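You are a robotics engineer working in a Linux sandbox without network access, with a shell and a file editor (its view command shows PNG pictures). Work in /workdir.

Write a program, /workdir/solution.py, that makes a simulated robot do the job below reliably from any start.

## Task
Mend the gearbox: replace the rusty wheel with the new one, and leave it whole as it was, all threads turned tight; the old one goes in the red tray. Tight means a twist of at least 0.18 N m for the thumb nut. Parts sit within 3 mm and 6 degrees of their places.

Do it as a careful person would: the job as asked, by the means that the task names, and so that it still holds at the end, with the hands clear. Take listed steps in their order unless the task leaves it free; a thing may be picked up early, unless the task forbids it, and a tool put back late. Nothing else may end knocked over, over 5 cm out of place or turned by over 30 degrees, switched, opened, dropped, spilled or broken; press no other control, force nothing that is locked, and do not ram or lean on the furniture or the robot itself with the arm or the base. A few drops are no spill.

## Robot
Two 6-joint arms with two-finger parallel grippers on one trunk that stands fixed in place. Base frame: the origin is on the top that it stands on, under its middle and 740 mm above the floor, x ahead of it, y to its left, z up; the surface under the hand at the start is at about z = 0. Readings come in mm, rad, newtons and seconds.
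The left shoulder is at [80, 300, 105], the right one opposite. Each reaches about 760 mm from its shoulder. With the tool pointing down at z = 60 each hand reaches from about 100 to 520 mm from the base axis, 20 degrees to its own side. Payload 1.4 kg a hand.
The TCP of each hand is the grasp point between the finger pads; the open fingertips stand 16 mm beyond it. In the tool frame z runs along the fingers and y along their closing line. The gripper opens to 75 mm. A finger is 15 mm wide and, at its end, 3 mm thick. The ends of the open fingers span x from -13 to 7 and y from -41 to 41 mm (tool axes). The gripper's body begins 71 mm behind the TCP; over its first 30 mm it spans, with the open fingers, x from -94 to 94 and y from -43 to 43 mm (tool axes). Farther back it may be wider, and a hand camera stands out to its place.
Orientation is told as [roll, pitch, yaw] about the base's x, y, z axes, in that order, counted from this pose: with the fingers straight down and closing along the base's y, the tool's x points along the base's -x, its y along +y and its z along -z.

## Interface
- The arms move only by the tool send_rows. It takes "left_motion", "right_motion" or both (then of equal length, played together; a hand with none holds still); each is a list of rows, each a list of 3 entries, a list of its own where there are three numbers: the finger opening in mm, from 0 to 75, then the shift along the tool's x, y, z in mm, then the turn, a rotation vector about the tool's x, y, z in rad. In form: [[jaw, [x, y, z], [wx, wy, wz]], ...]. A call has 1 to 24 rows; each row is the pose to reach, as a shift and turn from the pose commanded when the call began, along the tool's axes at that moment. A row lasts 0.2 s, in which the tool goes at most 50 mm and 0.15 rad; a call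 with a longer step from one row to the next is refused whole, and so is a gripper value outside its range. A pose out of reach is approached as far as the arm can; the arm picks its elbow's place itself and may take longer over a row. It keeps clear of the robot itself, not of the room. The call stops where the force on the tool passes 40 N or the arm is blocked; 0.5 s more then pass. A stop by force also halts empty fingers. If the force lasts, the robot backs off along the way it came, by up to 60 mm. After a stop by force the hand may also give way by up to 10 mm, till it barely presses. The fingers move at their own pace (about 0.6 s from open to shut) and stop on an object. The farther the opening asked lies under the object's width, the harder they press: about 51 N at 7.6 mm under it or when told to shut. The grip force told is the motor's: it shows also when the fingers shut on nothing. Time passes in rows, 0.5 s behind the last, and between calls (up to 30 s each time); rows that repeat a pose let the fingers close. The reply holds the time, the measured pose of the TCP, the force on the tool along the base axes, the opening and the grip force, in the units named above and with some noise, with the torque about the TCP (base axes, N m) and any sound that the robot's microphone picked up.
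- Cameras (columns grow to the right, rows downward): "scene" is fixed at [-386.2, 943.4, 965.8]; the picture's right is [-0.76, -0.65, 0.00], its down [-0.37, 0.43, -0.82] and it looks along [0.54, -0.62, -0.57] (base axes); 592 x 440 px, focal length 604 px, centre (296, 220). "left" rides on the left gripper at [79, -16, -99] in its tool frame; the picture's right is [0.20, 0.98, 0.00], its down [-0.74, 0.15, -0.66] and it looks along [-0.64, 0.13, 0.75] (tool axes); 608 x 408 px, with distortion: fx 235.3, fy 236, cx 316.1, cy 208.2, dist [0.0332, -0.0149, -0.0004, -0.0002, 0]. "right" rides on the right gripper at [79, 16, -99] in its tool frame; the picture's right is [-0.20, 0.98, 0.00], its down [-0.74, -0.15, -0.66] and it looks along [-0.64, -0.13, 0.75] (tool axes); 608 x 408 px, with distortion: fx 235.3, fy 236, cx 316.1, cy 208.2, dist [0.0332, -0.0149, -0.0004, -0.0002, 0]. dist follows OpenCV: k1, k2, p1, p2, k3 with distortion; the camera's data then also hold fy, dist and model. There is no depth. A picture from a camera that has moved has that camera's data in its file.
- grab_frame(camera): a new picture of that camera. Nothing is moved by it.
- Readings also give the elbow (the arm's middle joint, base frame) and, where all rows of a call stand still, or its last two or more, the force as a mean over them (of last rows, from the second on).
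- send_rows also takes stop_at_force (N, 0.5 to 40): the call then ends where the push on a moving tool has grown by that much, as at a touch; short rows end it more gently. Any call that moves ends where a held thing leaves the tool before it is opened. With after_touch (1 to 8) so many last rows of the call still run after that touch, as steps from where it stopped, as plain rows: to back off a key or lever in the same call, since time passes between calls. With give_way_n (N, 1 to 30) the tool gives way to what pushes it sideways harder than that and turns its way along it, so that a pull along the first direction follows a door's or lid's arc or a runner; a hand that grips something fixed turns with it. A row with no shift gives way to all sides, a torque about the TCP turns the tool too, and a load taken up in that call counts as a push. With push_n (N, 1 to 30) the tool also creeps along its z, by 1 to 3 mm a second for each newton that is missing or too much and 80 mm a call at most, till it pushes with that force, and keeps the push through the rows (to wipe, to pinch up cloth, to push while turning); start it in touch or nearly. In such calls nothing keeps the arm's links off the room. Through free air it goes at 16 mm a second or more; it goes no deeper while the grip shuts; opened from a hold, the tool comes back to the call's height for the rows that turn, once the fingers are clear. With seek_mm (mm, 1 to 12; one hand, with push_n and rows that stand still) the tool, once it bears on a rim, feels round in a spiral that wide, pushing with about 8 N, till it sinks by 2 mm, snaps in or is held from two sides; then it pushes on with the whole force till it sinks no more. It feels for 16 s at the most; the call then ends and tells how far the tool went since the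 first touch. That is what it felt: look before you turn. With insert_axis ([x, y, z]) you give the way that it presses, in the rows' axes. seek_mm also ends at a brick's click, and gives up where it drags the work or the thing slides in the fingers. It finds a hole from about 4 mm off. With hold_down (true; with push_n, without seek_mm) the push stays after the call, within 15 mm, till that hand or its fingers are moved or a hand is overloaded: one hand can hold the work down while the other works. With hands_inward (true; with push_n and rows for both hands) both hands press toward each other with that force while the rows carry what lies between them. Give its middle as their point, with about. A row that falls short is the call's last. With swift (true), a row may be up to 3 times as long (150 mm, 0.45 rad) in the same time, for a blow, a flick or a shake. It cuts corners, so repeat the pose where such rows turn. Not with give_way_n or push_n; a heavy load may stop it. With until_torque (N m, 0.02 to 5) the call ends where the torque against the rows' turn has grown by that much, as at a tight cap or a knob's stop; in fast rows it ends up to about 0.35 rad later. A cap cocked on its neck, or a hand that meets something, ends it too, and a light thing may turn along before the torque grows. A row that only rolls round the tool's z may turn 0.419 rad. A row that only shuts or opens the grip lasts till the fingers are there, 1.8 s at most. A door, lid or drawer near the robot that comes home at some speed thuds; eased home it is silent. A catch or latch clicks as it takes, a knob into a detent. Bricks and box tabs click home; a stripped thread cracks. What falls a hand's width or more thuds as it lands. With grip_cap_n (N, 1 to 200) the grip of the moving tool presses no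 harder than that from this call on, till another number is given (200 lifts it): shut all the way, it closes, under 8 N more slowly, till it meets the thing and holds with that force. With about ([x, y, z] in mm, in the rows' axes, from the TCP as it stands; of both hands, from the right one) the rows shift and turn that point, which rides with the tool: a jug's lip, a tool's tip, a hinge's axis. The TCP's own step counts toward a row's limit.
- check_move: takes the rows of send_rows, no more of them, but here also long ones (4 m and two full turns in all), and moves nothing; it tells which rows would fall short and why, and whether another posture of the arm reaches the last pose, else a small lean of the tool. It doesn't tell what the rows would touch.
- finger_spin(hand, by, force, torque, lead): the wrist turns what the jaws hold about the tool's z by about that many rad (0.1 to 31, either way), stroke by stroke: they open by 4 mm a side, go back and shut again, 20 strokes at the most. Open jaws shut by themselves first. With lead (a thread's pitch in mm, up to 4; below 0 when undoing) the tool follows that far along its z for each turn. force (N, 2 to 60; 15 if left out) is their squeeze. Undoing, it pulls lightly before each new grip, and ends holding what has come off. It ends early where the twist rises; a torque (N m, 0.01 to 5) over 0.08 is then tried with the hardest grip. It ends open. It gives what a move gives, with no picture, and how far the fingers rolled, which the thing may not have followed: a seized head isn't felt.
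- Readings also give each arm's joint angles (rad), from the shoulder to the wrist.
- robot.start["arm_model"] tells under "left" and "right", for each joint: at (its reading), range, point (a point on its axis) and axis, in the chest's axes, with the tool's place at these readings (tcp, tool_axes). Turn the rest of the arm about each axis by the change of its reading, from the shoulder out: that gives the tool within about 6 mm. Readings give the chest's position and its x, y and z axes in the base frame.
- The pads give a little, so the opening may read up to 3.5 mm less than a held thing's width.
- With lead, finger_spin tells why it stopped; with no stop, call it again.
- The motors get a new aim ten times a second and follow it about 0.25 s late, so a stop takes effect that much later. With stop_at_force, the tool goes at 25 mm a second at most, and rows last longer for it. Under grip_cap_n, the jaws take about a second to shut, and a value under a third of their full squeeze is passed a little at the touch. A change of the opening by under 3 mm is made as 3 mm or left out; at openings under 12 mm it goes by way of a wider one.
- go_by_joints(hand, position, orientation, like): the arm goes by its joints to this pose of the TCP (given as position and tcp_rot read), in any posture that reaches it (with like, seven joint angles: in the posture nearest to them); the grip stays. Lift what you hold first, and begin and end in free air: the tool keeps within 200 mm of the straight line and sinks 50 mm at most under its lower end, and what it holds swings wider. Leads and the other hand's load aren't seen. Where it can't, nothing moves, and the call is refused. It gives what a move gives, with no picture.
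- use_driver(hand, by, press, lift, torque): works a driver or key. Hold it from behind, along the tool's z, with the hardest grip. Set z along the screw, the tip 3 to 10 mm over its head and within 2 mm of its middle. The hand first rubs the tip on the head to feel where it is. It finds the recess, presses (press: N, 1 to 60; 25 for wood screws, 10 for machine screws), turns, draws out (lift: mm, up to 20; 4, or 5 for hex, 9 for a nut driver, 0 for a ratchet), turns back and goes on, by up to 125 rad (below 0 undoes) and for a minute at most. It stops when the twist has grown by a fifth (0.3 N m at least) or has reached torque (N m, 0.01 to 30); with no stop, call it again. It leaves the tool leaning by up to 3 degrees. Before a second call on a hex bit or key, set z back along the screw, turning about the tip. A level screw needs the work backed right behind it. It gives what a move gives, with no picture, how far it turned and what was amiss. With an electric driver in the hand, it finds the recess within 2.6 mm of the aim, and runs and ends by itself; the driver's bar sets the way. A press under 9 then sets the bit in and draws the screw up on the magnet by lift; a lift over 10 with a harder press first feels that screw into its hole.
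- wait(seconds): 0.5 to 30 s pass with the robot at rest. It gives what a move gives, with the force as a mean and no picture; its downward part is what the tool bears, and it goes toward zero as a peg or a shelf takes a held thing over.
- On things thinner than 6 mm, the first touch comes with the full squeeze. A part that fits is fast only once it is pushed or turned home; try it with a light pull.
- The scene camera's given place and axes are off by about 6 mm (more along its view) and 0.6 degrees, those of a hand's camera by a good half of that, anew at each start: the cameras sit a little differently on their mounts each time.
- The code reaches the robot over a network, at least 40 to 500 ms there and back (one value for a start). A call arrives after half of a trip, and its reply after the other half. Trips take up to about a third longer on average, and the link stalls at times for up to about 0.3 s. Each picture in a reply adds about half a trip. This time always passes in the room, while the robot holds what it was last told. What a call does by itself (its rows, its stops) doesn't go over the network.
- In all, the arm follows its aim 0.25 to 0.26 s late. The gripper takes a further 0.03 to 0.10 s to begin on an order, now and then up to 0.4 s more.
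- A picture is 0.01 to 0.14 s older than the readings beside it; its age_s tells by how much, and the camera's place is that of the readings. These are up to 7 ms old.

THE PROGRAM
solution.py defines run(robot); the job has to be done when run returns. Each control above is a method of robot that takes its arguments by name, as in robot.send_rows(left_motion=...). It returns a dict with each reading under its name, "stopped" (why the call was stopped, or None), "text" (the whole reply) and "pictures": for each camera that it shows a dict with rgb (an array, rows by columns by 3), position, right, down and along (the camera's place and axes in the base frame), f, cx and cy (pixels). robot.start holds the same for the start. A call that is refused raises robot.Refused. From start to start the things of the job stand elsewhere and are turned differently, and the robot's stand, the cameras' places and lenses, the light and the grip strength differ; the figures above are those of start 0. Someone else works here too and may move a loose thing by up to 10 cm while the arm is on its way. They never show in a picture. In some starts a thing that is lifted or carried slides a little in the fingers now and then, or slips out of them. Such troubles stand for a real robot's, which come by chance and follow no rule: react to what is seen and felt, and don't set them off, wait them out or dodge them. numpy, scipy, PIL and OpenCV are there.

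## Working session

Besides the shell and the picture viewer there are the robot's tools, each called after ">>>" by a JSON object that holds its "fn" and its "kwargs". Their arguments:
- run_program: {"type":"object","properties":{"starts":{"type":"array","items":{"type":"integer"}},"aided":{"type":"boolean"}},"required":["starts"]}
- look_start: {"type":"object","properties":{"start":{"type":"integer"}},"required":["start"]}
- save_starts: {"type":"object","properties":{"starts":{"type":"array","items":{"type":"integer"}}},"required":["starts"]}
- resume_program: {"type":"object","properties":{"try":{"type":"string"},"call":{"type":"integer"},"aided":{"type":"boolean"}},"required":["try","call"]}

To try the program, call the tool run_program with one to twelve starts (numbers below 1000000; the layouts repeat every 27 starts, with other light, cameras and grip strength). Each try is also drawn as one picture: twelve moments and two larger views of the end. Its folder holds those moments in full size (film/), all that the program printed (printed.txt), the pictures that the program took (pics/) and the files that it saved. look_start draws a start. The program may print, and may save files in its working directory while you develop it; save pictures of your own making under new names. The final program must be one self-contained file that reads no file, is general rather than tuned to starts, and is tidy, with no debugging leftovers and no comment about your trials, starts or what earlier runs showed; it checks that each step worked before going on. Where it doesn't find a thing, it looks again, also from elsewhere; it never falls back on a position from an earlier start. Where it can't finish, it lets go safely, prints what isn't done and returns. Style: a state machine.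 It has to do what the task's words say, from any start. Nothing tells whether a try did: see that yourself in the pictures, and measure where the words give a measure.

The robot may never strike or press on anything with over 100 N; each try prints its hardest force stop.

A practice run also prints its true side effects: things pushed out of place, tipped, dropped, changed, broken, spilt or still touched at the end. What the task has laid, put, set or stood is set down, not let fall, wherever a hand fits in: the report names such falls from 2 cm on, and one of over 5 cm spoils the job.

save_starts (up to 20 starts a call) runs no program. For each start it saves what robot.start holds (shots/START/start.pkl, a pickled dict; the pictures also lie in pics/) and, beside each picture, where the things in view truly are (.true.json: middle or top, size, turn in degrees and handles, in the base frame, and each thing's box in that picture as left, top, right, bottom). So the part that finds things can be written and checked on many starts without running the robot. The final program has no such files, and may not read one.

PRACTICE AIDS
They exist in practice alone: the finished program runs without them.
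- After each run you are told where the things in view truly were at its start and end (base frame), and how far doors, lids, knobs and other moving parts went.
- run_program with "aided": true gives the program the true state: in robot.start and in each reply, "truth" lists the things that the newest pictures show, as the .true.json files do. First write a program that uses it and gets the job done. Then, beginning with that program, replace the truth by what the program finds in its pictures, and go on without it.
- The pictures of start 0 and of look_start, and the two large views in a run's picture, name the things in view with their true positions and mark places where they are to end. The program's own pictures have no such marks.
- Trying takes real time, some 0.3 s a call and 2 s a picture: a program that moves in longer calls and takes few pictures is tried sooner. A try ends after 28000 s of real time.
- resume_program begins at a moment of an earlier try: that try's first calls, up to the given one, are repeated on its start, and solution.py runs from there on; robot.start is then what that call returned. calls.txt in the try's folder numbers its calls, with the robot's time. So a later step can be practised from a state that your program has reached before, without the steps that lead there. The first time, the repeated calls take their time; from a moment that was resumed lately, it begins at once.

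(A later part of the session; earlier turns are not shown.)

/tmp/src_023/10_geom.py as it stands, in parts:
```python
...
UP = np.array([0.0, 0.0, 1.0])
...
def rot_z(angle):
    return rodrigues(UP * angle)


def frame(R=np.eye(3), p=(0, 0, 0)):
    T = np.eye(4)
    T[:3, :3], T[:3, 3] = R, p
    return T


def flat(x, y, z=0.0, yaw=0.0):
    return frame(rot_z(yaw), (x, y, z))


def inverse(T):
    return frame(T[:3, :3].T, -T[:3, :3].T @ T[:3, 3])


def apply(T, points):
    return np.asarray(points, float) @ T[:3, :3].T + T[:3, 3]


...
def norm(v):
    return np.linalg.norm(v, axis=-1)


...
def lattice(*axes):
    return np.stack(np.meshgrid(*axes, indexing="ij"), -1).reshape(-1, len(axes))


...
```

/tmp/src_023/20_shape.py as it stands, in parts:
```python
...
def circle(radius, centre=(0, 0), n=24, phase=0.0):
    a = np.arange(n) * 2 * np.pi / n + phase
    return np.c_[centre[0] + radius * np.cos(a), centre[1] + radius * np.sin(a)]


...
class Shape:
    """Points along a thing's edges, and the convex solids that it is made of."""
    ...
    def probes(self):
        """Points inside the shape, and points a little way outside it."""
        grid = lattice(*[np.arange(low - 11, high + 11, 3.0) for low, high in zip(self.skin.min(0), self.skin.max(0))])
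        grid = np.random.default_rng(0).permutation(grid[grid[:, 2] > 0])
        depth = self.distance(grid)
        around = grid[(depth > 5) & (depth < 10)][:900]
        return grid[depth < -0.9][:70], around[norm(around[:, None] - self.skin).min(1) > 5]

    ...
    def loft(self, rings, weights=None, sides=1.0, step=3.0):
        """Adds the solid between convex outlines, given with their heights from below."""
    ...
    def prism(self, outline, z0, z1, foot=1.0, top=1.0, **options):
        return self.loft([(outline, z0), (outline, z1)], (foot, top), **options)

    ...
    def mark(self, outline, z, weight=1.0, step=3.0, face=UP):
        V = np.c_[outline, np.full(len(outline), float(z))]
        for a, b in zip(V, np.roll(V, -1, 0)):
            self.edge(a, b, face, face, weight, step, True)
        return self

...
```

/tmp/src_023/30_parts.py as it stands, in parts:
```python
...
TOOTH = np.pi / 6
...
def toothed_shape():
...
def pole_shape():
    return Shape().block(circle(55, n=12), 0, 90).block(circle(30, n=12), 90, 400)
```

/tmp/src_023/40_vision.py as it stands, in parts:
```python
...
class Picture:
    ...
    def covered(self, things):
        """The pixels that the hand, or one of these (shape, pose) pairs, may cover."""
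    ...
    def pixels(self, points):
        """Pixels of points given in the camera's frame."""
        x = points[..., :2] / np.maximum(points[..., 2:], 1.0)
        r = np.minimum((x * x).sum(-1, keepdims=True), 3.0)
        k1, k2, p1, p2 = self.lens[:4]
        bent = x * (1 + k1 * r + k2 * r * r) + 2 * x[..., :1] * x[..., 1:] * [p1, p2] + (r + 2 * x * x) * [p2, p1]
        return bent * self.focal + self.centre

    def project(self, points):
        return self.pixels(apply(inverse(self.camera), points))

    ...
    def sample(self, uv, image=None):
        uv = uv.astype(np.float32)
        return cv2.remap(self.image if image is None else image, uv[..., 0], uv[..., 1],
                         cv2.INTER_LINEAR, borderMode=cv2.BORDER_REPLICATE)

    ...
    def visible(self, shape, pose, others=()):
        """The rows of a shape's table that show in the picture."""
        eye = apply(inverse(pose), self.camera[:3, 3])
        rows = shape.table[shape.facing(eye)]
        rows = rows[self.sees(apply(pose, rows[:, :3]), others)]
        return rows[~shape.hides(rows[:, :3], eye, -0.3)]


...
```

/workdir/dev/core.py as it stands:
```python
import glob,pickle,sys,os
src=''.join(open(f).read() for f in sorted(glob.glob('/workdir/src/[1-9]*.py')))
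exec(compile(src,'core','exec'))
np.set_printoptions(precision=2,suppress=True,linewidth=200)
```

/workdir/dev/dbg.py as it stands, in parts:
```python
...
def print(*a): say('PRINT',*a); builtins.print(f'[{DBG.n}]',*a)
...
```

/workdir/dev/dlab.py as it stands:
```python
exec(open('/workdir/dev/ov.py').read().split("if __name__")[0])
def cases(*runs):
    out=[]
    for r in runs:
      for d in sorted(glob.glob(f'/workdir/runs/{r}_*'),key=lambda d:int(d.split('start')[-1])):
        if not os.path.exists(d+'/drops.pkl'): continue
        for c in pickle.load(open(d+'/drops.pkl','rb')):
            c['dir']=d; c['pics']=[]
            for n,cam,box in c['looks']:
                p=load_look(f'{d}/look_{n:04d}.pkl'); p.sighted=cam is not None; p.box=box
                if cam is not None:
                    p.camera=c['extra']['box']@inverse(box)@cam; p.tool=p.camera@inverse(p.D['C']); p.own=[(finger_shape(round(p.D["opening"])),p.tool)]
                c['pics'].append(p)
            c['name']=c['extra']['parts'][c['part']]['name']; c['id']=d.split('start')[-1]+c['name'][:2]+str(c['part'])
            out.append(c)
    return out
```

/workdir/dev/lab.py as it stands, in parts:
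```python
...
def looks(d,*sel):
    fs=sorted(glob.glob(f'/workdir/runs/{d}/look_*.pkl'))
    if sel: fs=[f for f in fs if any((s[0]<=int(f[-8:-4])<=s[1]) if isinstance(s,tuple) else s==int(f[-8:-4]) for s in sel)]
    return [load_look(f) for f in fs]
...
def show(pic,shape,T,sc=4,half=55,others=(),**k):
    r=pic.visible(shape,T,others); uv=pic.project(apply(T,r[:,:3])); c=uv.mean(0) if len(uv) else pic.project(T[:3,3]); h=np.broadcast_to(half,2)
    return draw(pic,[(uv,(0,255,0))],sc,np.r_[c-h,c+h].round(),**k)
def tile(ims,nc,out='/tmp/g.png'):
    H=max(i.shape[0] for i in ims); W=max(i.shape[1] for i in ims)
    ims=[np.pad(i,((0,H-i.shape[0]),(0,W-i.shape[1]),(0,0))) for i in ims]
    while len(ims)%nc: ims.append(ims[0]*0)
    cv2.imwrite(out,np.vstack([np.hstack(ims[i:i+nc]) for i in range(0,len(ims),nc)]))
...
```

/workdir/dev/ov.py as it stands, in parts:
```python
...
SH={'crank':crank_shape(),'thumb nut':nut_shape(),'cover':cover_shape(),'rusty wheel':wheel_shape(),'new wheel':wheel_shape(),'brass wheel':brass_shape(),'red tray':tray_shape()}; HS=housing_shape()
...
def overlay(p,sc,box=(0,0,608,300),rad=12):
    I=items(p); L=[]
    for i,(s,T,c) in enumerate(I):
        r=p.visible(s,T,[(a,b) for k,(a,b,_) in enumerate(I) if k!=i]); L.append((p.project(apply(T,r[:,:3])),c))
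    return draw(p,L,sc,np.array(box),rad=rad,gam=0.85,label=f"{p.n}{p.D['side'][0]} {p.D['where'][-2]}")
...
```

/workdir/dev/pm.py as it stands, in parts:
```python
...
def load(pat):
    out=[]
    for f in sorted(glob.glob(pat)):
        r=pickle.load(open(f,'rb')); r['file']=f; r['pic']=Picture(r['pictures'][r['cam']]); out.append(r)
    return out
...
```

View /tmp/g.png

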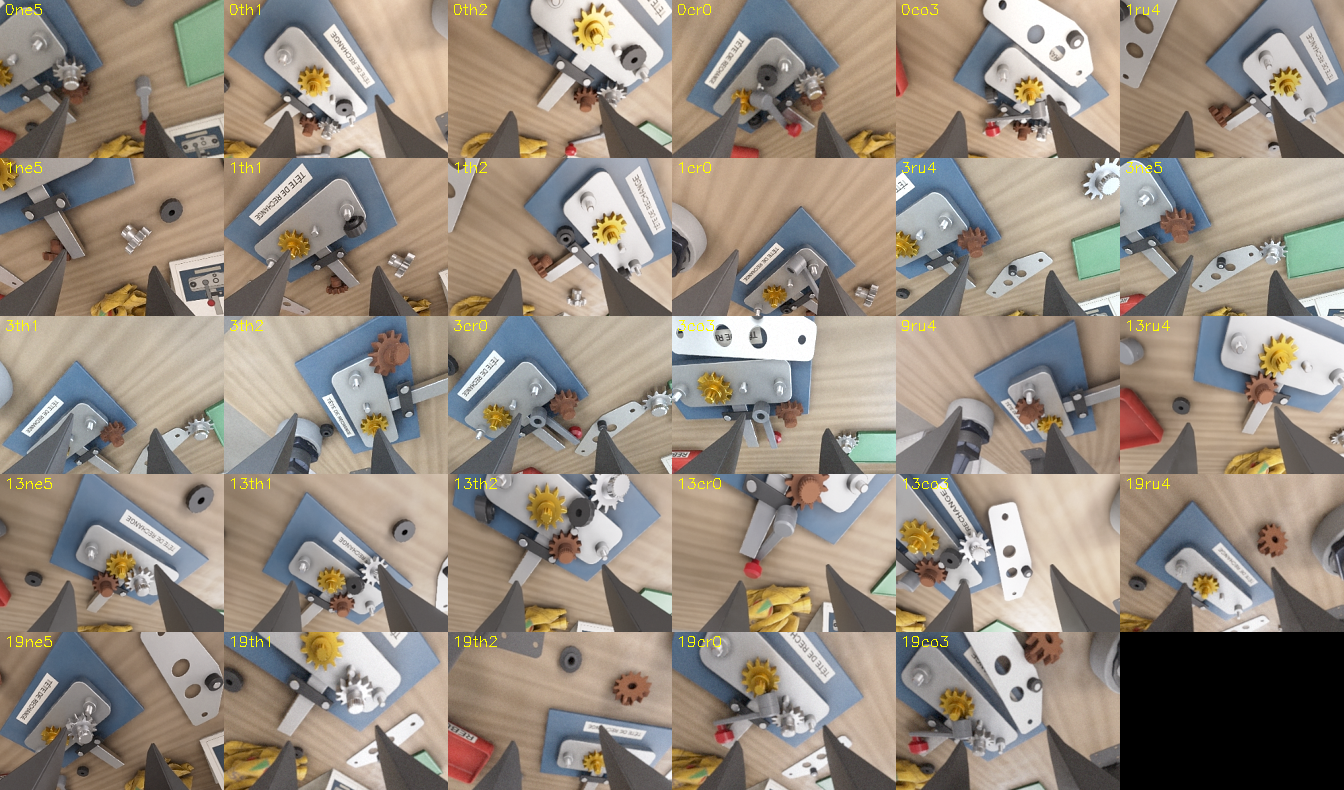

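```bash
cd /workdir && grep -n "spot\|> [a-z_]*$\|locate" runs/023_start83/log.txt | grep -v "= True" | cut -c1-150 | uniq | head -60; python3 - <<'E'
import pickle,glob,numpy as np
for d in sorted(glob.glob('runs/02[03]_*')):
    last={}
    for f in sorted(glob.glob(d+'/look_*.pkl')):
        for t in pickle.load(open(f,'rb')).get('truth') or []:
            if t['name'] in('red tray','new wheel','green parts tray','gearbox housing'):
                c=np.array(t['centre']); 
                if t['name'] in last and np.linalg.norm((c-last[t['name']])[:2])>8 and (t['name']!='new wheel' or (c[2]<30 and last[t['name']][2]<30)): print(d,f[-8:-4],t['name'],last[t['name']],c)
                last[t['name']]=c
E
```

```text
1:[0 0s] > survey
9:[8 16s]  < spot new wheel . = False None merit 0.21
11:[10 21s]  < spot new wheel . = False None merit 0.27
22:[24 49s]  > locate red tray
27:[28 57s]  > locate new wheel
29:[30 62s]   < spot new wheel . = False <391.7,-319.6,0.2 y15.2 t0.2> merit 0.07
33:[34 72s]   < spot new wheel . = False <394.0,462.8,14.7 y15.3 t0.4> merit 0.24
35:[36 78s]   < spot new wheel . = False <394.0,462.8,14.7 y15.3 t0.4> merit 0.36
37:[38 83s]   < spot new wheel . = False <394.0,462.8,14.7 y15.3 t0.4> merit 0.07
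39:[40 86s]   < spot new wheel . = False <394.0,462.8,14.7 y15.3 t0.4> merit 0.07
41:[42 90s]   < spot new wheel . = False <394.0,462.8,14.7 y15.3 t0.4> merit 0.07
43:[44 94s]   < spot new wheel . = False <394.0,462.8,14.7 y15.3 t0.4> merit 0.07
45:[46 98s]   < spot new wheel . = False <394.0,462.8,14.7 y15.3 t0.4> merit 0.07
47:[48 104s]   < spot new wheel . = False <394.0,462.8,14.7 y15.3 t0.4> merit 0.31
49:[50 108s]   < spot new wheel . = False <394.0,462.8,14.7 y15.3 t0.4> merit 0.35
51:[52 114s]   < spot new wheel . = False <394.0,462.8,14.7 y15.3 t0.4> merit 0.07
53:[54 117s]   < spot new wheel . = False <394.0,462.8,14.7 y15.3 t0.4> merit 0.07
55:[56 121s]   < spot new wheel . = False <394.0,462.8,14.7 y15.3 t0.4> merit 0.25
57:[58 125s]   < spot new wheel . = False <394.0,462.8,14.7 y15.3 t0.4> merit 0.07
59:[60 131s]   < spot new wheel . = False <394.0,462.8,14.7 y15.3 t0.4> merit 0.19
61:[62 135s]   < spot new wheel . = False <394.0,462.8,14.7 y15.3 t0.4> merit 0.07
63:[64 139s]   < spot new wheel . = False <394.0,462.8,14.7 y15.3 t0.4> merit 0.41
65:[66 144s]   < spot new wheel . = False <394.0,462.8,14.7 y15.3 t0.4> merit 0.44
67:[68 148s]   < spot new wheel . = False <394.0,462.8,14.7 y15.3 t0.4> merit 0.37
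69:[70 152s]   < spot new wheel . = False <394.0,462.8,14.7 y15.3 t0.4> merit 0.42
71:[72 157s]   < spot new wheel . = False <394.0,462.8,14.7 y15.3 t0.4> merit 0.07
76:[77 174s] > crank_off
77:[77 174s]  < parking_spot cover right <-21.3,-25.9,23.5 y135.0 t0.0> right = (0.47, <270.0,-210.0,0.0 y-105.0 t0.0>) 
78:[77 174s]  < parking_spot cover left <-21.3,-25.9,23.5 y60.0 t0.0> left = (1.09, <345.0,150.0,0.0 y-30.0 t0.0>) 
80:[77 174s]  < parking_spot crank right <0.0,0.0,20.5 y104.3 t0.0> right = (1.35, <270.0,-375.0,2.4 y-135.0 t10.7>) 
81:[77 174s]  < parking_spot crank left <0.0,0.0,20.5 y75.7 t0.0> left = (1.03, <345.0,150.0,2.4 y-120.0 t10.7>) 
84:[77 174s]   > locate crank
96:[89 194s]   < parking_spot crank left <0.4,-0.5,19.9 y75.5 t0.1> left = (1.17, <345.0,135.0,2.4 y-105.0 t10.7>) 
101:[99 210s] > nuts_off
103:[99 210s]   > locate thumb nut
149:[162 408s]   < parking_spot thumb nut left <-1.0,0.2,18.9 y168.3 t0.6> left = (0.85, <255.0,405.0,0.0 y-135.0 t0.0>) 
152:[164 413s]   < parking_spot thumb nut left <-1.3,0.7,19.0 y168.7 t0.6> left = (0.94, <285.0,195.0,0.0 y135.0 t0.0>) 
158:[174 432s]   > locate thumb nut
204:[238 637s]   < parking_spot thumb nut right <0.7,-1.4,20.9 y-62.8 t0.2> right = (0.79, <270.0,-375.0,0.0 y45.0 t0.0>) 
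209:[248 657s] > cover_off
210:[248 657s]  < parking_spot cover right <-21.3,-25.9,23.5 y135.0 t0.0> right = (0.51, <270.0,-225.0,0.0 y-120.0 t0.0>) 
211:[248 657s]  < parking_spot cover left <-21.3,-25.9,23.5 y60.0 t0.0> left = (3.06, <195.0,495.0,0.0 y75.0 t0.0>) 
214:[248 657s]   > locate cover
225:[262 680s]   < parking_spot cover right <-21.7,-26.2,22.4 y90.1 t0.5> right = (0.58, <300.0,-225.0,0.0 y-90.0 t0.0>) 
230:[272 697s] > old_wheel_out
231:[272 697s]  > locate red tray
232:[272 697s]  > locate rusty wheel
234:[272 697s]   > locate rusty wheel
249:[298 740s]  > locate red tray
250:[298 740s]  > locate rusty wheel
251:[298 740s] > new_wheel_in
253:[298 740s]   > locate new wheel
284:[334 792s] > cover_on
286:[334 792s]   > locate cover
309:[377 858s] > nuts_on
311:[377 858s]   > locate thumb nut
389:[483 1120s]   > locate thumb nut
456:[574 1364s] > crank_on
458:[574 1364s]   > locate crank
487:[634 1456s] > inspect
runs/020_start59 0217 new wheel [382. 333.  17.] [436. 367.  17.]
```

```bash
cd /workdir && sed -n '8,32p;72,76p' runs/023_start83/log.txt | grep -v travel | cut -c1-170; tail -2 runs/020_start59/printed.txt; python3 - <<'E'
exec(open('/workdir/dev/ov.py').read().split("if __name__")[0])
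P=looks('023_start83',12,22,24,32,34,36,64,74,76)
print([t for t in P[3].D['truth'] if 'wheel' in t['name']])
tile([overlay(p,0.75,rad=6) for p in P],3)
E
```

```text
[8 16s]  < spot red tray . = True <438.0,-319.8,3.6 y74.8 t0.7> merit 0.90
[8 16s]  < spot new wheel . = False None merit 0.21
[10 21s]  < spot new wheel . = False None merit 0.27
[12 26s]  < spot new wheel . = True <391.7,-319.6,0.2 y15.2 t0.2> merit 0.54
[13 26s]  < find_camera = True 
[16 34s]  < find_box . = (<167.1,6.2,2.0 y-108.4 t2.0>, 0.58) 
[18 37s]  < find_box . = (<174.4,3.6,0.1 y-107.8 t0.2>, 0.56) 
[24 49s]  > locate red tray
[26 53s]   < spot red tray . = True <438.3,-322.4,-0.0 y75.1 t1.3> merit 0.91
[28 57s]   < spot red tray . = True <440.9,-323.8,-3.9 y74.5 t0.8> merit 0.92
[28 57s]  > locate new wheel
[30 62s]   < spot new wheel . = False <391.7,-319.6,0.2 y15.2 t0.2> merit 0.07
[32 67s]   < spot new wheel . = True <394.0,462.8,14.7 y15.3 t0.4> merit 0.67
[74 163s]   < spot new wheel . = True <211.0,212.0,-0.6 y-0.7 t0.2> merit 0.89
[77 174s]   < spot new wheel . = True <220.8,219.0,-0.5 y-3.5 t0.5> merit 0.95
[77 174s] > crank_off
[866] Not done: look the work over.
[866] END 1670.3
[{'name': 'new wheel', 'centre': [217.0, 217.0, 17.0], 'size': [48.0, 48.0, 34.0], 'yaw': 59.0, 'tilt': 0, 'foot_top_z': [0.0, 34.0]}, {'name': 'rusty wheel', 'centre': [176.0, 24.0, 45.0], 'size': [48.0, 48.0, 34.0], 'yaw': -107.0, 'tilt': 0, 'foot_top_z': [28.0, 62.0]}]
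```

View /tmp/g.png

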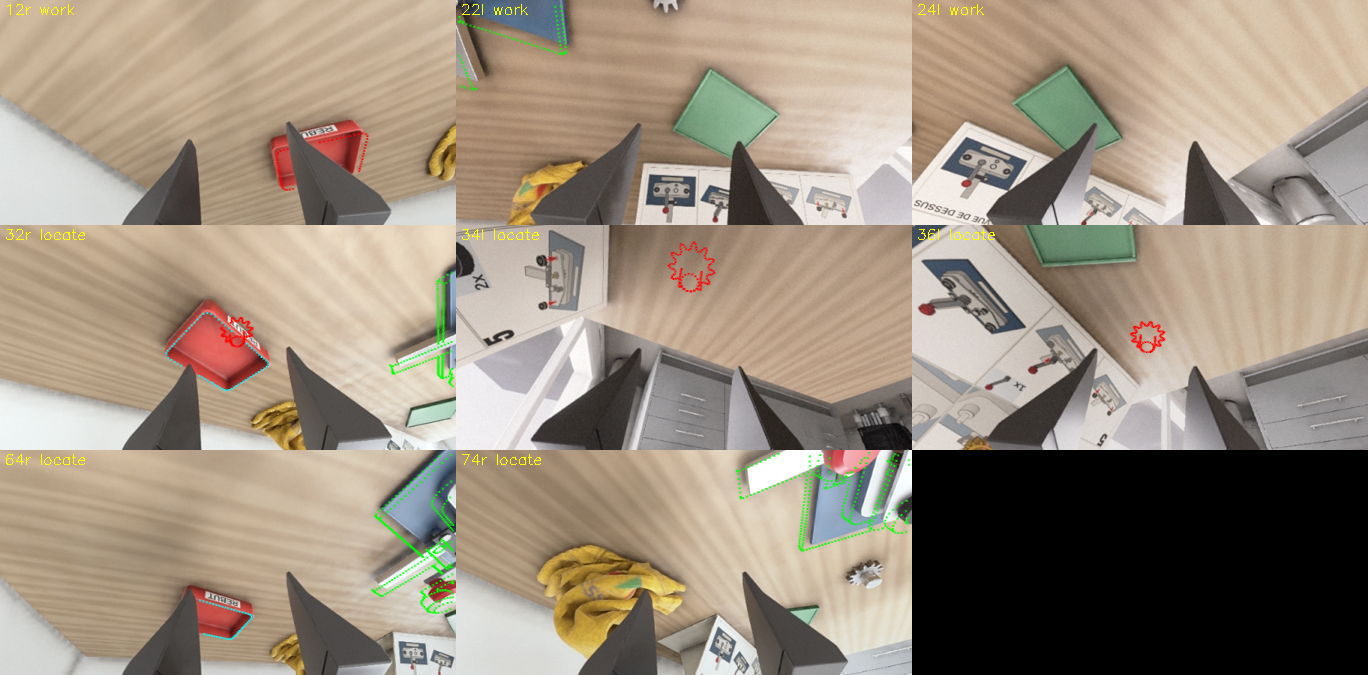

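```bash
cd /workdir && cat > dev/rum.py <<'E'
import time
def blurred(image, sigma):
    return cv2.GaussianBlur(image.astype(np.float32), (0, 0), sigma)

class Traces:
    """The colours and edges in a picture that known things don't account for."""
    BLURS=(5,3,1.8,1.0)
    def __init__(self, picture, hues, known):
        self.picture = picture
        light = np.log(picture.image + 15)
        dy, dx = np.gradient(light, axis=(0, 1))
        energy = (dx * dx + dy * dy).mean(-1)
        fresh = np.ones(energy.shape, np.float32)
        for thing in known:
            rows = picture.visible(*thing, [other for other in known if other is not thing])
            for u, v in picture.project(apply(thing[1], rows[:, :3])).round().astype(int):
                cv2.circle(fresh, (u, v), 3, 0.0, -1)
        self.unseen = picture.covered([])
        weight = fresh * (1 - self.unseen) / (energy + K_EDGE ** 2)
        busy = np.clip(blurred(energy * weight, 4) * BUSY, 0, 1)
        hue = picture.hue(*hues) * np.where(picture.covered(known) & 1 if False else picture.covered(known)>0, np.maximum(busy,FLOOR), 1)
        hue = np.where(self.unseen, 0.4, hue)
        self.maps = np.dstack([(dx * dx - dy * dy).mean(-1) * weight, (2 * dx * dy).mean(-1) * weight, hue]).astype(np.float32)
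        self.maps[[0,-1]]=self.maps[:,[0,-1]]=(0,0,0.4)
        self.level={}

    def score(self, shape, R, p, blur):
        if blur not in self.level: self.level[blur]=blurred(self.maps, blur)
        maps, picture = self.level[blur], self.picture
        back = inverse(picture.camera)
        R, p = (back[:3, :3] @ R).astype(np.float32), apply(back, p).astype(np.float32)
        def local(points): return points.astype(np.float32) @ R.transpose(0, 2, 1)
        inside = picture.sample(picture.pixels(local(shape.probes[0][:40]) + p[:, None]), maps)[..., 2].mean(1)
        if blur>4: return inside
        rows = shape.few
        view = -np.einsum('nji,nj->ni', R, p)
        f1 = view @ rows[:, 6:9].T - (rows[:, :3] * rows[:, 6:9]).sum(1)
        f2 = view @ rows[:, 9:12].T - (rows[:, :3] * rows[:, 9:12]).sum(1)
        shown = ((f1 * f2 < 0) | ((rows[:, 12] > 0) & (np.minimum(f1, f2) > 0))) * rows[:, 13]
        X, t = local(rows[:, :3]) + p[:, None], local(rows[:, 3:6])
        tx, ty = (t[..., :2] * X[..., 2:] - X[..., :2] * t[..., 2:]).transpose(2, 0, 1)
        seen = picture.sample(picture.pixels(X), maps)
        edge = (seen[..., 0] * (ty * ty - tx * tx) - seen[..., 1] * 2 * tx * ty) / (tx * tx + ty * ty + 1e-6)
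        return W_IN*inside + W_EDGE*blur**0.6 * (edge * shown).sum(1) / (shown.sum(1) + 0.08*len(rows))
K_EDGE,BUSY,FLOOR,W_IN,W_EDGE=0.05,4,0.2,1.0,2.0

def relief(things, centre, half=190, step=2.0):
    n = int(2 * half / step)
    heights = np.zeros((n, n), np.float32)
    for shape, pose in things:
        for rings in shape.hulls:
            V = apply(pose, np.vstack(rings))
            layer = np.zeros_like(heights)
            cv2.fillConvexPoly(layer, cv2.convexHull(((V[:, :2] - centre[:2] + half) / step).round().astype(np.int32)), float(V[:, 2].max()))
            heights = np.maximum(heights, layer)
    heights=cv2.erode(heights,np.ones((3,3)))
    def support(points):
        uv=((points[...,:2]-centre[:2]+half)/step).astype(np.float32)
        return (cv2.remap(heights,uv[...,0],uv[...,1],cv2.INTER_NEAREST)-points[...,2]).max(1)
    return support

def rummage(shape, traces, known, centre, seed=0, N=20000, M=3000, keep=150):
    rnd=np.random.default_rng(seed)
    shape.few=rnd.permutation(shape.table)[:220]
    skin=rnd.permutation(shape.skin)[:120].astype(np.float32); mid=shape.probes[0].mean(0); size=norm(shape.skin-mid).max()
    support=relief(known,centre)
    def sunk(R,c): return support((skin-mid).astype(np.float32)@R.transpose(0,2,1).astype(np.float32)+c[:,None].astype(np.float32))
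    def score(R,c,blur):
        s=sunk(R,c)
        return np.mean([t.score(shape,R,c-R@mid,blur) for t in traces],0)-0.02*np.maximum(s-2,0)-0.006*np.maximum(-s-2,0)
    R=Rotation.random(N,random_state=seed).as_matrix()
    R[::2]=Rotation.from_rotvec(rnd.normal(0,.25,(N//2,3))).as_matrix()@Rotation.from_rotvec(rnd.uniform(-np.pi,np.pi,(N//2,1))*UP).as_matrix()
    # places
    V=centre*[1,1,0]+lattice(np.arange(-130,131,4.),np.arange(-130,131,4.),np.arange(6,70,6.))
    V=V[support(V[:,None].astype(np.float32)) <0] if len(V)<32000 else np.vstack([v[support(v[:,None].astype(np.float32))<0] for v in np.array_split(V,3)])
    w=np.concatenate([np.prod([t.picture.sample(t.picture.project(v)[None],blurred(t.maps,3))[0,:,2] for t in traces],0)**(6/len(traces)) for v in np.array_split(V,3)])+1e-9
    c=V[rnd.choice(len(V),N,p=w/w.sum())]
    c=c-np.einsum('nij,nj->ni',R,rnd.choice(shape.probes[0],N)-mid)*0.7
    c[:,2]+=sunk(R,c)
    k=np.argsort(-score(R,c,5))[:6000]; R,c=R[k],c[k]
    for blur,step,keep in SCHED:
        s=score(R,c,blur); order=np.argsort(-s)
        key=np.c_[c/(2.5*step+3),(R[:,:,2])*2.0,R[:,:,1]*(size/25 if size>40 else 0)].round()[order]
        first=np.sort(np.unique(key,axis=0,return_index=True)[1])[:keep]; k=order[first]
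        R,c,s=R[k],c[k],s[k]; best=(R,c,s)
        j=np.arange(M)%len(k); amp=rnd.uniform(.2,1.2,(M,1))*step
        spin=np.array([1/max(np.sqrt(((skin-mid)**2).sum(1)-(skin-mid)[:,a]**2).max(),1) for a in range(3)])*1.6
        R=np.vstack([R,R[j]@Rotation.from_rotvec(rnd.normal(0,1,(M,3))*amp*spin).as_matrix()]); c=np.vstack([c,c[j]+rnd.normal(0,1,(M,3))*amp*0.7])
    R,c,s=best
    return [(frame(r,x-r@mid),v) for r,x,v in zip(R,c,s)]
SCHED=[(3,6,400),(3,5,250),(3,4,150),(1.8,3,100),(1.8,2.5,60),(1.8,2,40),(1.0,1.5,30),(1.0,1,20),(1.0,1,12)]

def nut_shape():
    s=Shape().prism(circle(8, n=12), 0, 5.6,top=0.5,sides=0.5).prism(circle(14.6), 5.6, 17).mark(circle(4.2, n=12), 17)
    return s.mark(circle(4.2,n=12),0,face=-UP)
def wheel_shape():
    s=toothed_shape().loft([(circle(r, n=16), z) for r, z in ((10.4, 11.1), (10.2, 32), (8.8, 34))], (0, 0.5, 0.5))
    flank = np.array([(17.2, -2.8), (21.3, -2.1), (23.7, -0.8), (23.7, 0.8), (21.3, 2.1), (17.2, 2.8)])
    teeth = [flank @ rot_z(k * TOOTH)[:2, :2].T for k in range(12)]
    return s.mark(np.vstack(teeth), 0, step=2.5, face=-UP).mark(circle(4.2,n=12),0,face=-UP)
SH['thumb nut']=nut_shape(); SH['rusty wheel']=SH['new wheel']=wheel_shape()
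HU={'crank':('grey','red'),'rusty wheel':('rust',)}
MID={'crank':(0,48.5,26.4),'thumb nut':(0,0,8.5),'cover':(0,-8.3,11),'rusty wheel':(0,0,17),'new wheel':(0,0,17)}
def known_of(c):
    E=c['extra']; K=[(HS,E['box']),(pole_shape(),np.eye(4))]
    for q in E['parts']:
        if q['mounted'] is not None: K.append((SH[q['name']],E['box']@q['mounted']))
        elif not q['lost'] and q['lying'] is not None: K.append((SH[q['name']],q['lying']))
    return K
def truth_of(c):
    T=c['pics'][0].D['truth']; h=[t for t in T if 'housing' in t['name']][0]
    tb=flat(*h['centre'][:2],0,np.radians(h['yaw']))@flat(0,-37.5)
    return [(apply(c['extra']['box']@inverse(tb),t['centre']),t['tilt']) for t in T if c['name'] in t['name']]
def err(c,T):
    e=[(norm(apply(T,MID[c['name']])-p),np.degrees(np.arccos(T[2,2]))-t,t) for p,t in truth_of(c)]
    return min(e)
E
cat > dev/rum1.py <<'E'
exec(open('/workdir/dev/dlab.py').read()); exec(open('/workdir/dev/rum.py').read())
C=[c for c in cases('024') if c['pics']]
for c in C:
    t0=time.time(); K=known_of(c); S=SH[c['name']]; P=c['pics'][:3]
    tr=[Traces(p,HU.get(c['name'],('grey',)),K) for p in P]; t1=time.time()
    res=rummage(S,tr,K,c['near'][:3,3]); c['res']=res
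    E=[err(c,T) for T,s in res]; ok=[i for i,e in enumerate(E) if e[0]<7 and abs(e[1])<20]
    print(c['id'],len(P),f'{t1-t0:.1f}+{time.time()-t1:.1f}s best {res[0][1]:.2f} err {np.round(E[0])} first ok',ok[:1],[round(res[i][1],2) for i in ok[:1]],flush=True)
tile([show(c['pics'][0],SH[c['name']],c['res'][0][0],2 if c['name'] not in('cover','crank') else 1,55 if c['name'] not in('cover','crank') else 110,label=c['id'],rad=10) for c in C],6)
E
python3 dev/rum1.py
```

```text
0ne5 3 0.2+3.7s best 1.46 err [ 1. -1. 25.] first ok [0] [np.float64(1.46)]
0th1 3 0.2+3.2s best 1.78 err [2. 4. 0.] first ok [0] [np.float64(1.78)]
0th2 3 0.1+3.2s best 1.49 err [ 1. -6. 90.] first ok [0] [np.float64(1.49)]
0cr0 3 0.1+3.5s best 1.13 err [40. 88. 55.] first ok [] []
0co3 3 0.1+3.5s best 1.51 err [2. 1. 0.] first ok [0] [np.float64(1.51)]
1ru4 3 0.2+3.6s best 1.50 err [  1.   2. 122.] first ok [0] [np.float64(1.5)]
1ne5 3 0.2+3.7s best 1.79 err [143.  14. 123.] first ok [] []
1th1 3 0.1+3.3s best 1.55 err [ 1.  1. 90.] first ok [0] [np.float64(1.55)]
1th2 3 0.1+3.4s best 1.76 err [  2.  -8. 180.] first ok [0] [np.float64(1.76)]
1cr0 3 0.1+3.5s best 1.19 err [  2. -11. 133.] first ok [0] [np.float64(1.19)]
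3ru4 3 0.2+3.6s best 1.33 err [ 1. -1. 29.] first ok [0] [np.float64(1.33)]
3ne5 3 0.2+3.7s best 1.40 err [ 3.  1. 15.] first ok [0] [np.float64(1.4)]
3th1 3 0.2+3.7s best 1.03 err [434.  73.   0.] first ok [] []
3th2 1 0.0+1.3s best 1.80 err [ 124. -140.  180.] first ok [] []
3cr0 3 0.1+3.7s best 1.26 err [  3. -10. 180.] first ok [0] [np.float64(1.26)]
3co3 3 0.1+3.6s best 1.25 err [  3. -21.  23.] first ok [] []
9ru4 1 0.1+1.4s best 1.19 err [ 3. 75. 19.] first ok [] []
13ru4 3 0.2+3.5s best 1.11 err [1. 0. 7.] first ok [0] [np.float64(1.11)]
13ne5 3 0.2+3.3s best 1.10 err [12. 57.  9.] first ok [] []
13th1 3 0.1+3.4s best 1.52 err [ 1.  9. 39.] first ok [0] [np.float64(1.52)]
13th2 3 0.1+3.5s best 1.59 err [ 2. -0. 39.] first ok [0] [np.float64(1.59)]
13cr0 3 0.1+3.0s best 1.33 err [ 1. -1. 26.] first ok [0] [np.float64(1.33)]
13co3 3 0.1+2.9s best 1.93 err [ 1. -1. 14.] first ok [0] [np.float64(1.93)]
19ru4 3 0.1+3.0s best 1.50 err [  1.   2. 123.] first ok [0] [np.float64(1.5)]
19ne5 3 0.1+3.2s best 1.23 err [ 1.  0. 22.] first ok [0] [np.float64(1.23)]
19th1 3 0.1+3.2s best 1.24 err [177. 110.   0.] first ok [] []
19th2 1 0.0+1.3s best 1.56 err [  62. -100.  180.] first ok [] []
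19cr0 3 0.1+3.7s best 1.31 err [11. -4. 60.] first ok [] []
19co3 3 0.1+4.0s best 1.87 err [ 1. -1. 19.] first ok [0] [np.float64(1.87)]
```

View /tmp/g.png

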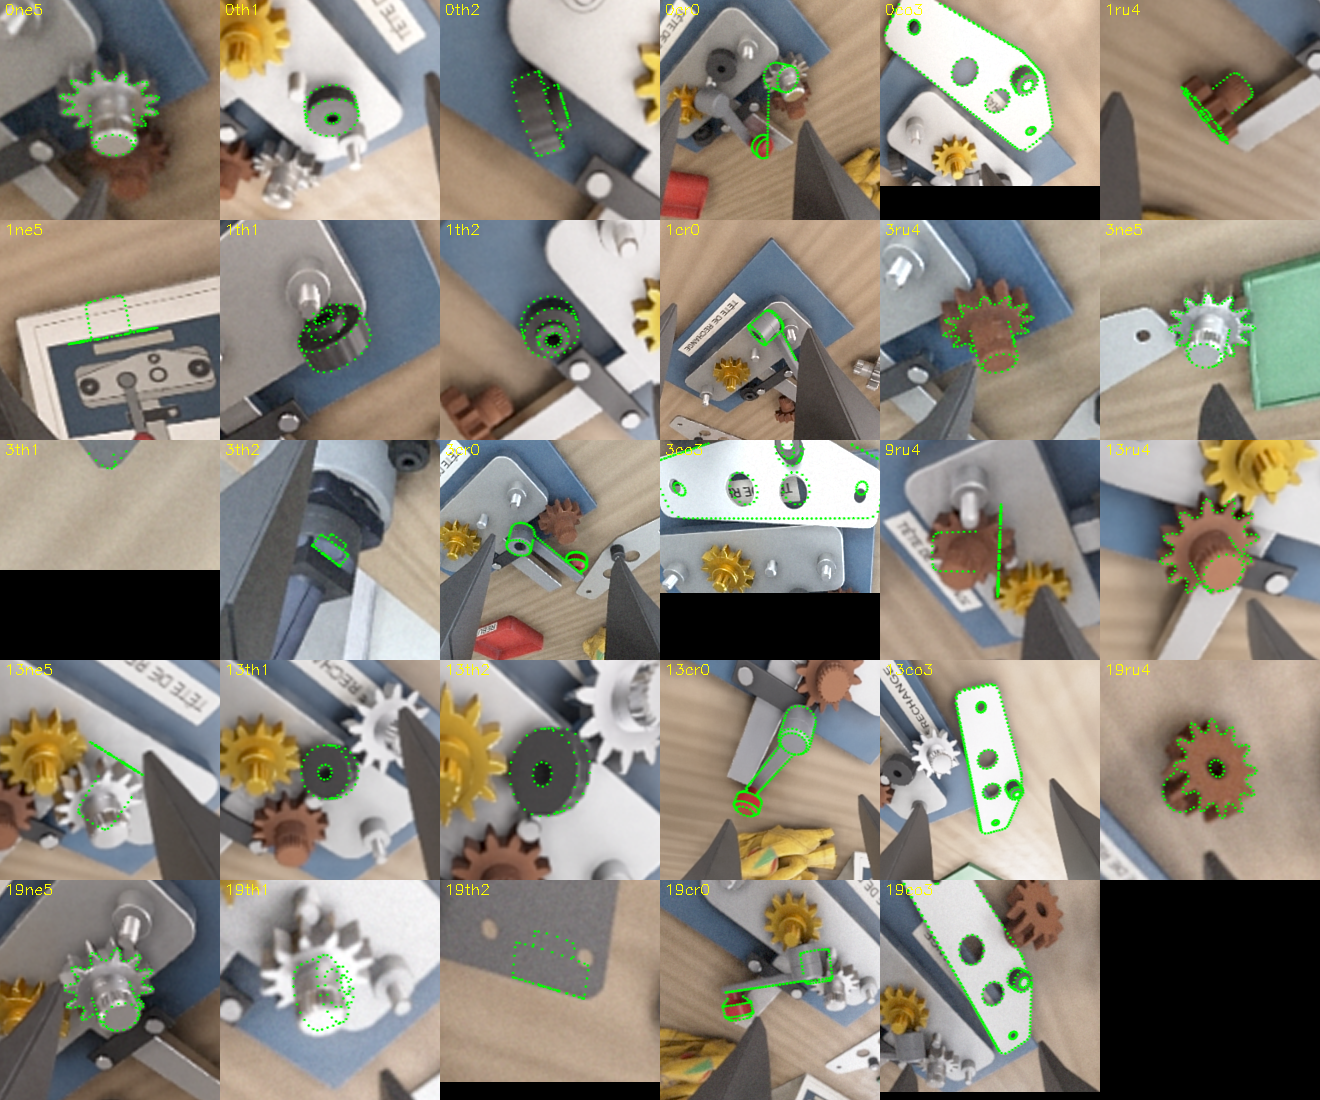

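```bash
cd /workdir && grep -n "!!" -B2 runs/024_start9/log.txt | sed -n '5,14p' | cut -c1-250; cat dev/plays.py; python3 dev/plays.py 024_start9 272-287 | cut -c1-220
```

```text
210-[274 614s]  < draw_up new wheel 12.11 = True l p=[160.5 157.1  44.2] hd=-0.71 tilt=0.02 lead=[1.  0.4 3.2] F=[0.6, 0.4, -2.5] Mz=-0.05 jaw=20.1 under=14.4
211-[275 617s] < travel left <140.1,-16.9,109.8 y-12.5 t0.2> = None l p=[141.1 -15.4 107.5] hd=-0.22 tilt=0.01 lead=[-0.8 -1.5  2.4] F=[-0.4, 1.0, -2.7] Mz=-0.02 jaw=20.1
212:[276 619s] !! send_rows: left hand out of reach, approached as far as the arm can: row 5 (row 5: the arm would meet the robot's body; short by 10.0 mm and 0.0 rad)
213:[279 622s] !! send_rows: left hand out of reach, approached as far as the arm can: row 1 (row 1: the arm would meet the robot's body; short by 6.0 mm and 0.052 rad)
--
216-[279 622s]  > locate thumb nut
217-[279 622s]  < choose_grip thumb nut . (0.00, 0.19, -0.19, 0.38, 0.55) = (left, <0.0,0.0,19.5 y90.0 t0.0>) 
218:[281 624s]  !! send_rows: left hand out of reach, approached as far as the arm can: row 2 (row 2: the arm would meet the robot's body; short by 3.0 mm and 0.035 rad)
--
221-[281 624s]  > locate thumb nut
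exec(open('/workdir/dev/core.py').read())
def plays(d):
    f=open(f'/workdir/runs/{d}/plays.pkl','rb'); out=[]
    while True:
        try: out.append(pickle.load(f))
        except EOFError: return out
def ps(T): return f'{T[:3,3].round(1)} hd {heading_of(T):.2f} z-axis {T[:3,2].round(2)}'
if __name__=='__main__' and len(sys.argv)>2:
    a,b=map(int,sys.argv[2].split('-'))
    for p in plays(sys.argv[1]):
        if a<=p['n']<=b: print(p['n'],p['side'][0],p['rows'],'read',ps(p['read']),'lead',(p['aim']-p['read'])[:3,3].round(1),'true',p['pose'][:3,3].round(1),'F',p['F'],p['jaw'],'/'.join(w for w in p['where'] if w not in 'w play glide'),*([p['q'].round(2)] if len(sys.argv)>3 else []))
273 l 5 read [158.4 163.9  41.4] hd -0.71 z-axis [-0.02  0.03 -1.  ] lead [ 0.9 -0.6  3.4] true [160.6 158.2  39.4] F [-0.3, -0.5, -2.6] 20.1 pick/draw_up/shift
274 l 3 read [158.2 162.9  46.1] hd -0.71 z-axis [-0.02  0.03 -1.  ] lead [1.  0.4 3.2] true [160.5 157.1  44.2] F [0.6, 0.4, -2.5] 20.1 pick/draw_up/shift
275 l 14 read [142.1  -8.2 109.7] hd -0.22 z-axis [-0.01  0.02 -1.  ] lead [-0.8 -1.5  2.4] true [141.1 -15.4 107.5] F [-0.4, 1.0, -2.7] 20.1 run/travel/hop
276 l 5 read [ 29.2 -36.  112.8] hd -0.22 z-axis [ 0.    0.01 -1.  ] lead [0. 0. 0.] true [ 25.7 -42.3 110.6] F [1.7, 2.4, 0.1] 35.4 _run_module_as_main/_run_code/<module>/run
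277 l 3 read [ 27.8 -37.1 161.6] hd -0.22 z-axis [ 0.    0.02 -1.  ] lead [1.4 0.3 1.1] true [ 24.3 -43.6 159.5] F [0.4, 2.4, -2.4] 35.4 _run_code/<module>/run/shift
279 l 31 read [ 28.6 -37.5 168.1] hd -0.22 z-axis [ 0.   -0.03 -1.  ] lead [0. 0. 0.] true [ 25.1 -44.2 166.3] F [0.2, -2.2, 1.3] 35.4 travel/retire/hop
281 l 38 read [ 28.8 -37.8 167.6] hd -0.22 z-axis [ 0.   -0.03 -1.  ] lead [0. 0. 0.] true [ 25.3 -44.4 165.9] F [0.3, -2.4, 2.3] 43.2 close_in/travel/hop
283 l 31 read [ 29.8 -36.8 172. ] hd -0.22 z-axis [ 0.   -0.03 -1.  ] lead [0. 0. 0.] true [ 26.5 -43.5 170.2] F [0.2, 0.0, 0.1] 43.2 travel/retire/hop
285 l 18 read [ 31.2 -36.6 171.7] hd -0.22 z-axis [ 0.   -0.03 -1.  ] lead [0. 0. 0.] true [ 27.8 -43.3 169.8] F [-0.2, -1.2, 0.9] 40.1 close_in/travel/hop
287 l 30 read [ 30.8 -36.4 171.7] hd -0.22 z-axis [ 0.   -0.03 -1.  ] lead [0. 0. 0.] true [ 27.4 -43.1 169.8] F [0.2, 0.3, -0.9] 31.3 close_in/travel/hop
```

```bash
cd /workdir && ls runs/024_start9/film; python3 - <<'E'
import cv2,glob,numpy as np
f=sorted(glob.glob('runs/024_start9/film/*'))
a=cv2.imread(f[-1]); b=cv2.imread(f[-2]); print(a.shape,b.shape)
cv2.imwrite('/tmp/g.png',np.hstack([cv2.resize(x,None,fx=520/x.shape[0],fy=520/x.shape[0]) for x in (a,b)]))
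E
```

```text
00_0s.png
01_25s.png
02_62s.png
03_89s.png
04_113s.png
05_143s.png
06_192s.png
07_249s.png
08_314s.png
09_390s.png
10_516s.png
11_632s.png
(400, 640, 3) (400, 640, 3)
```

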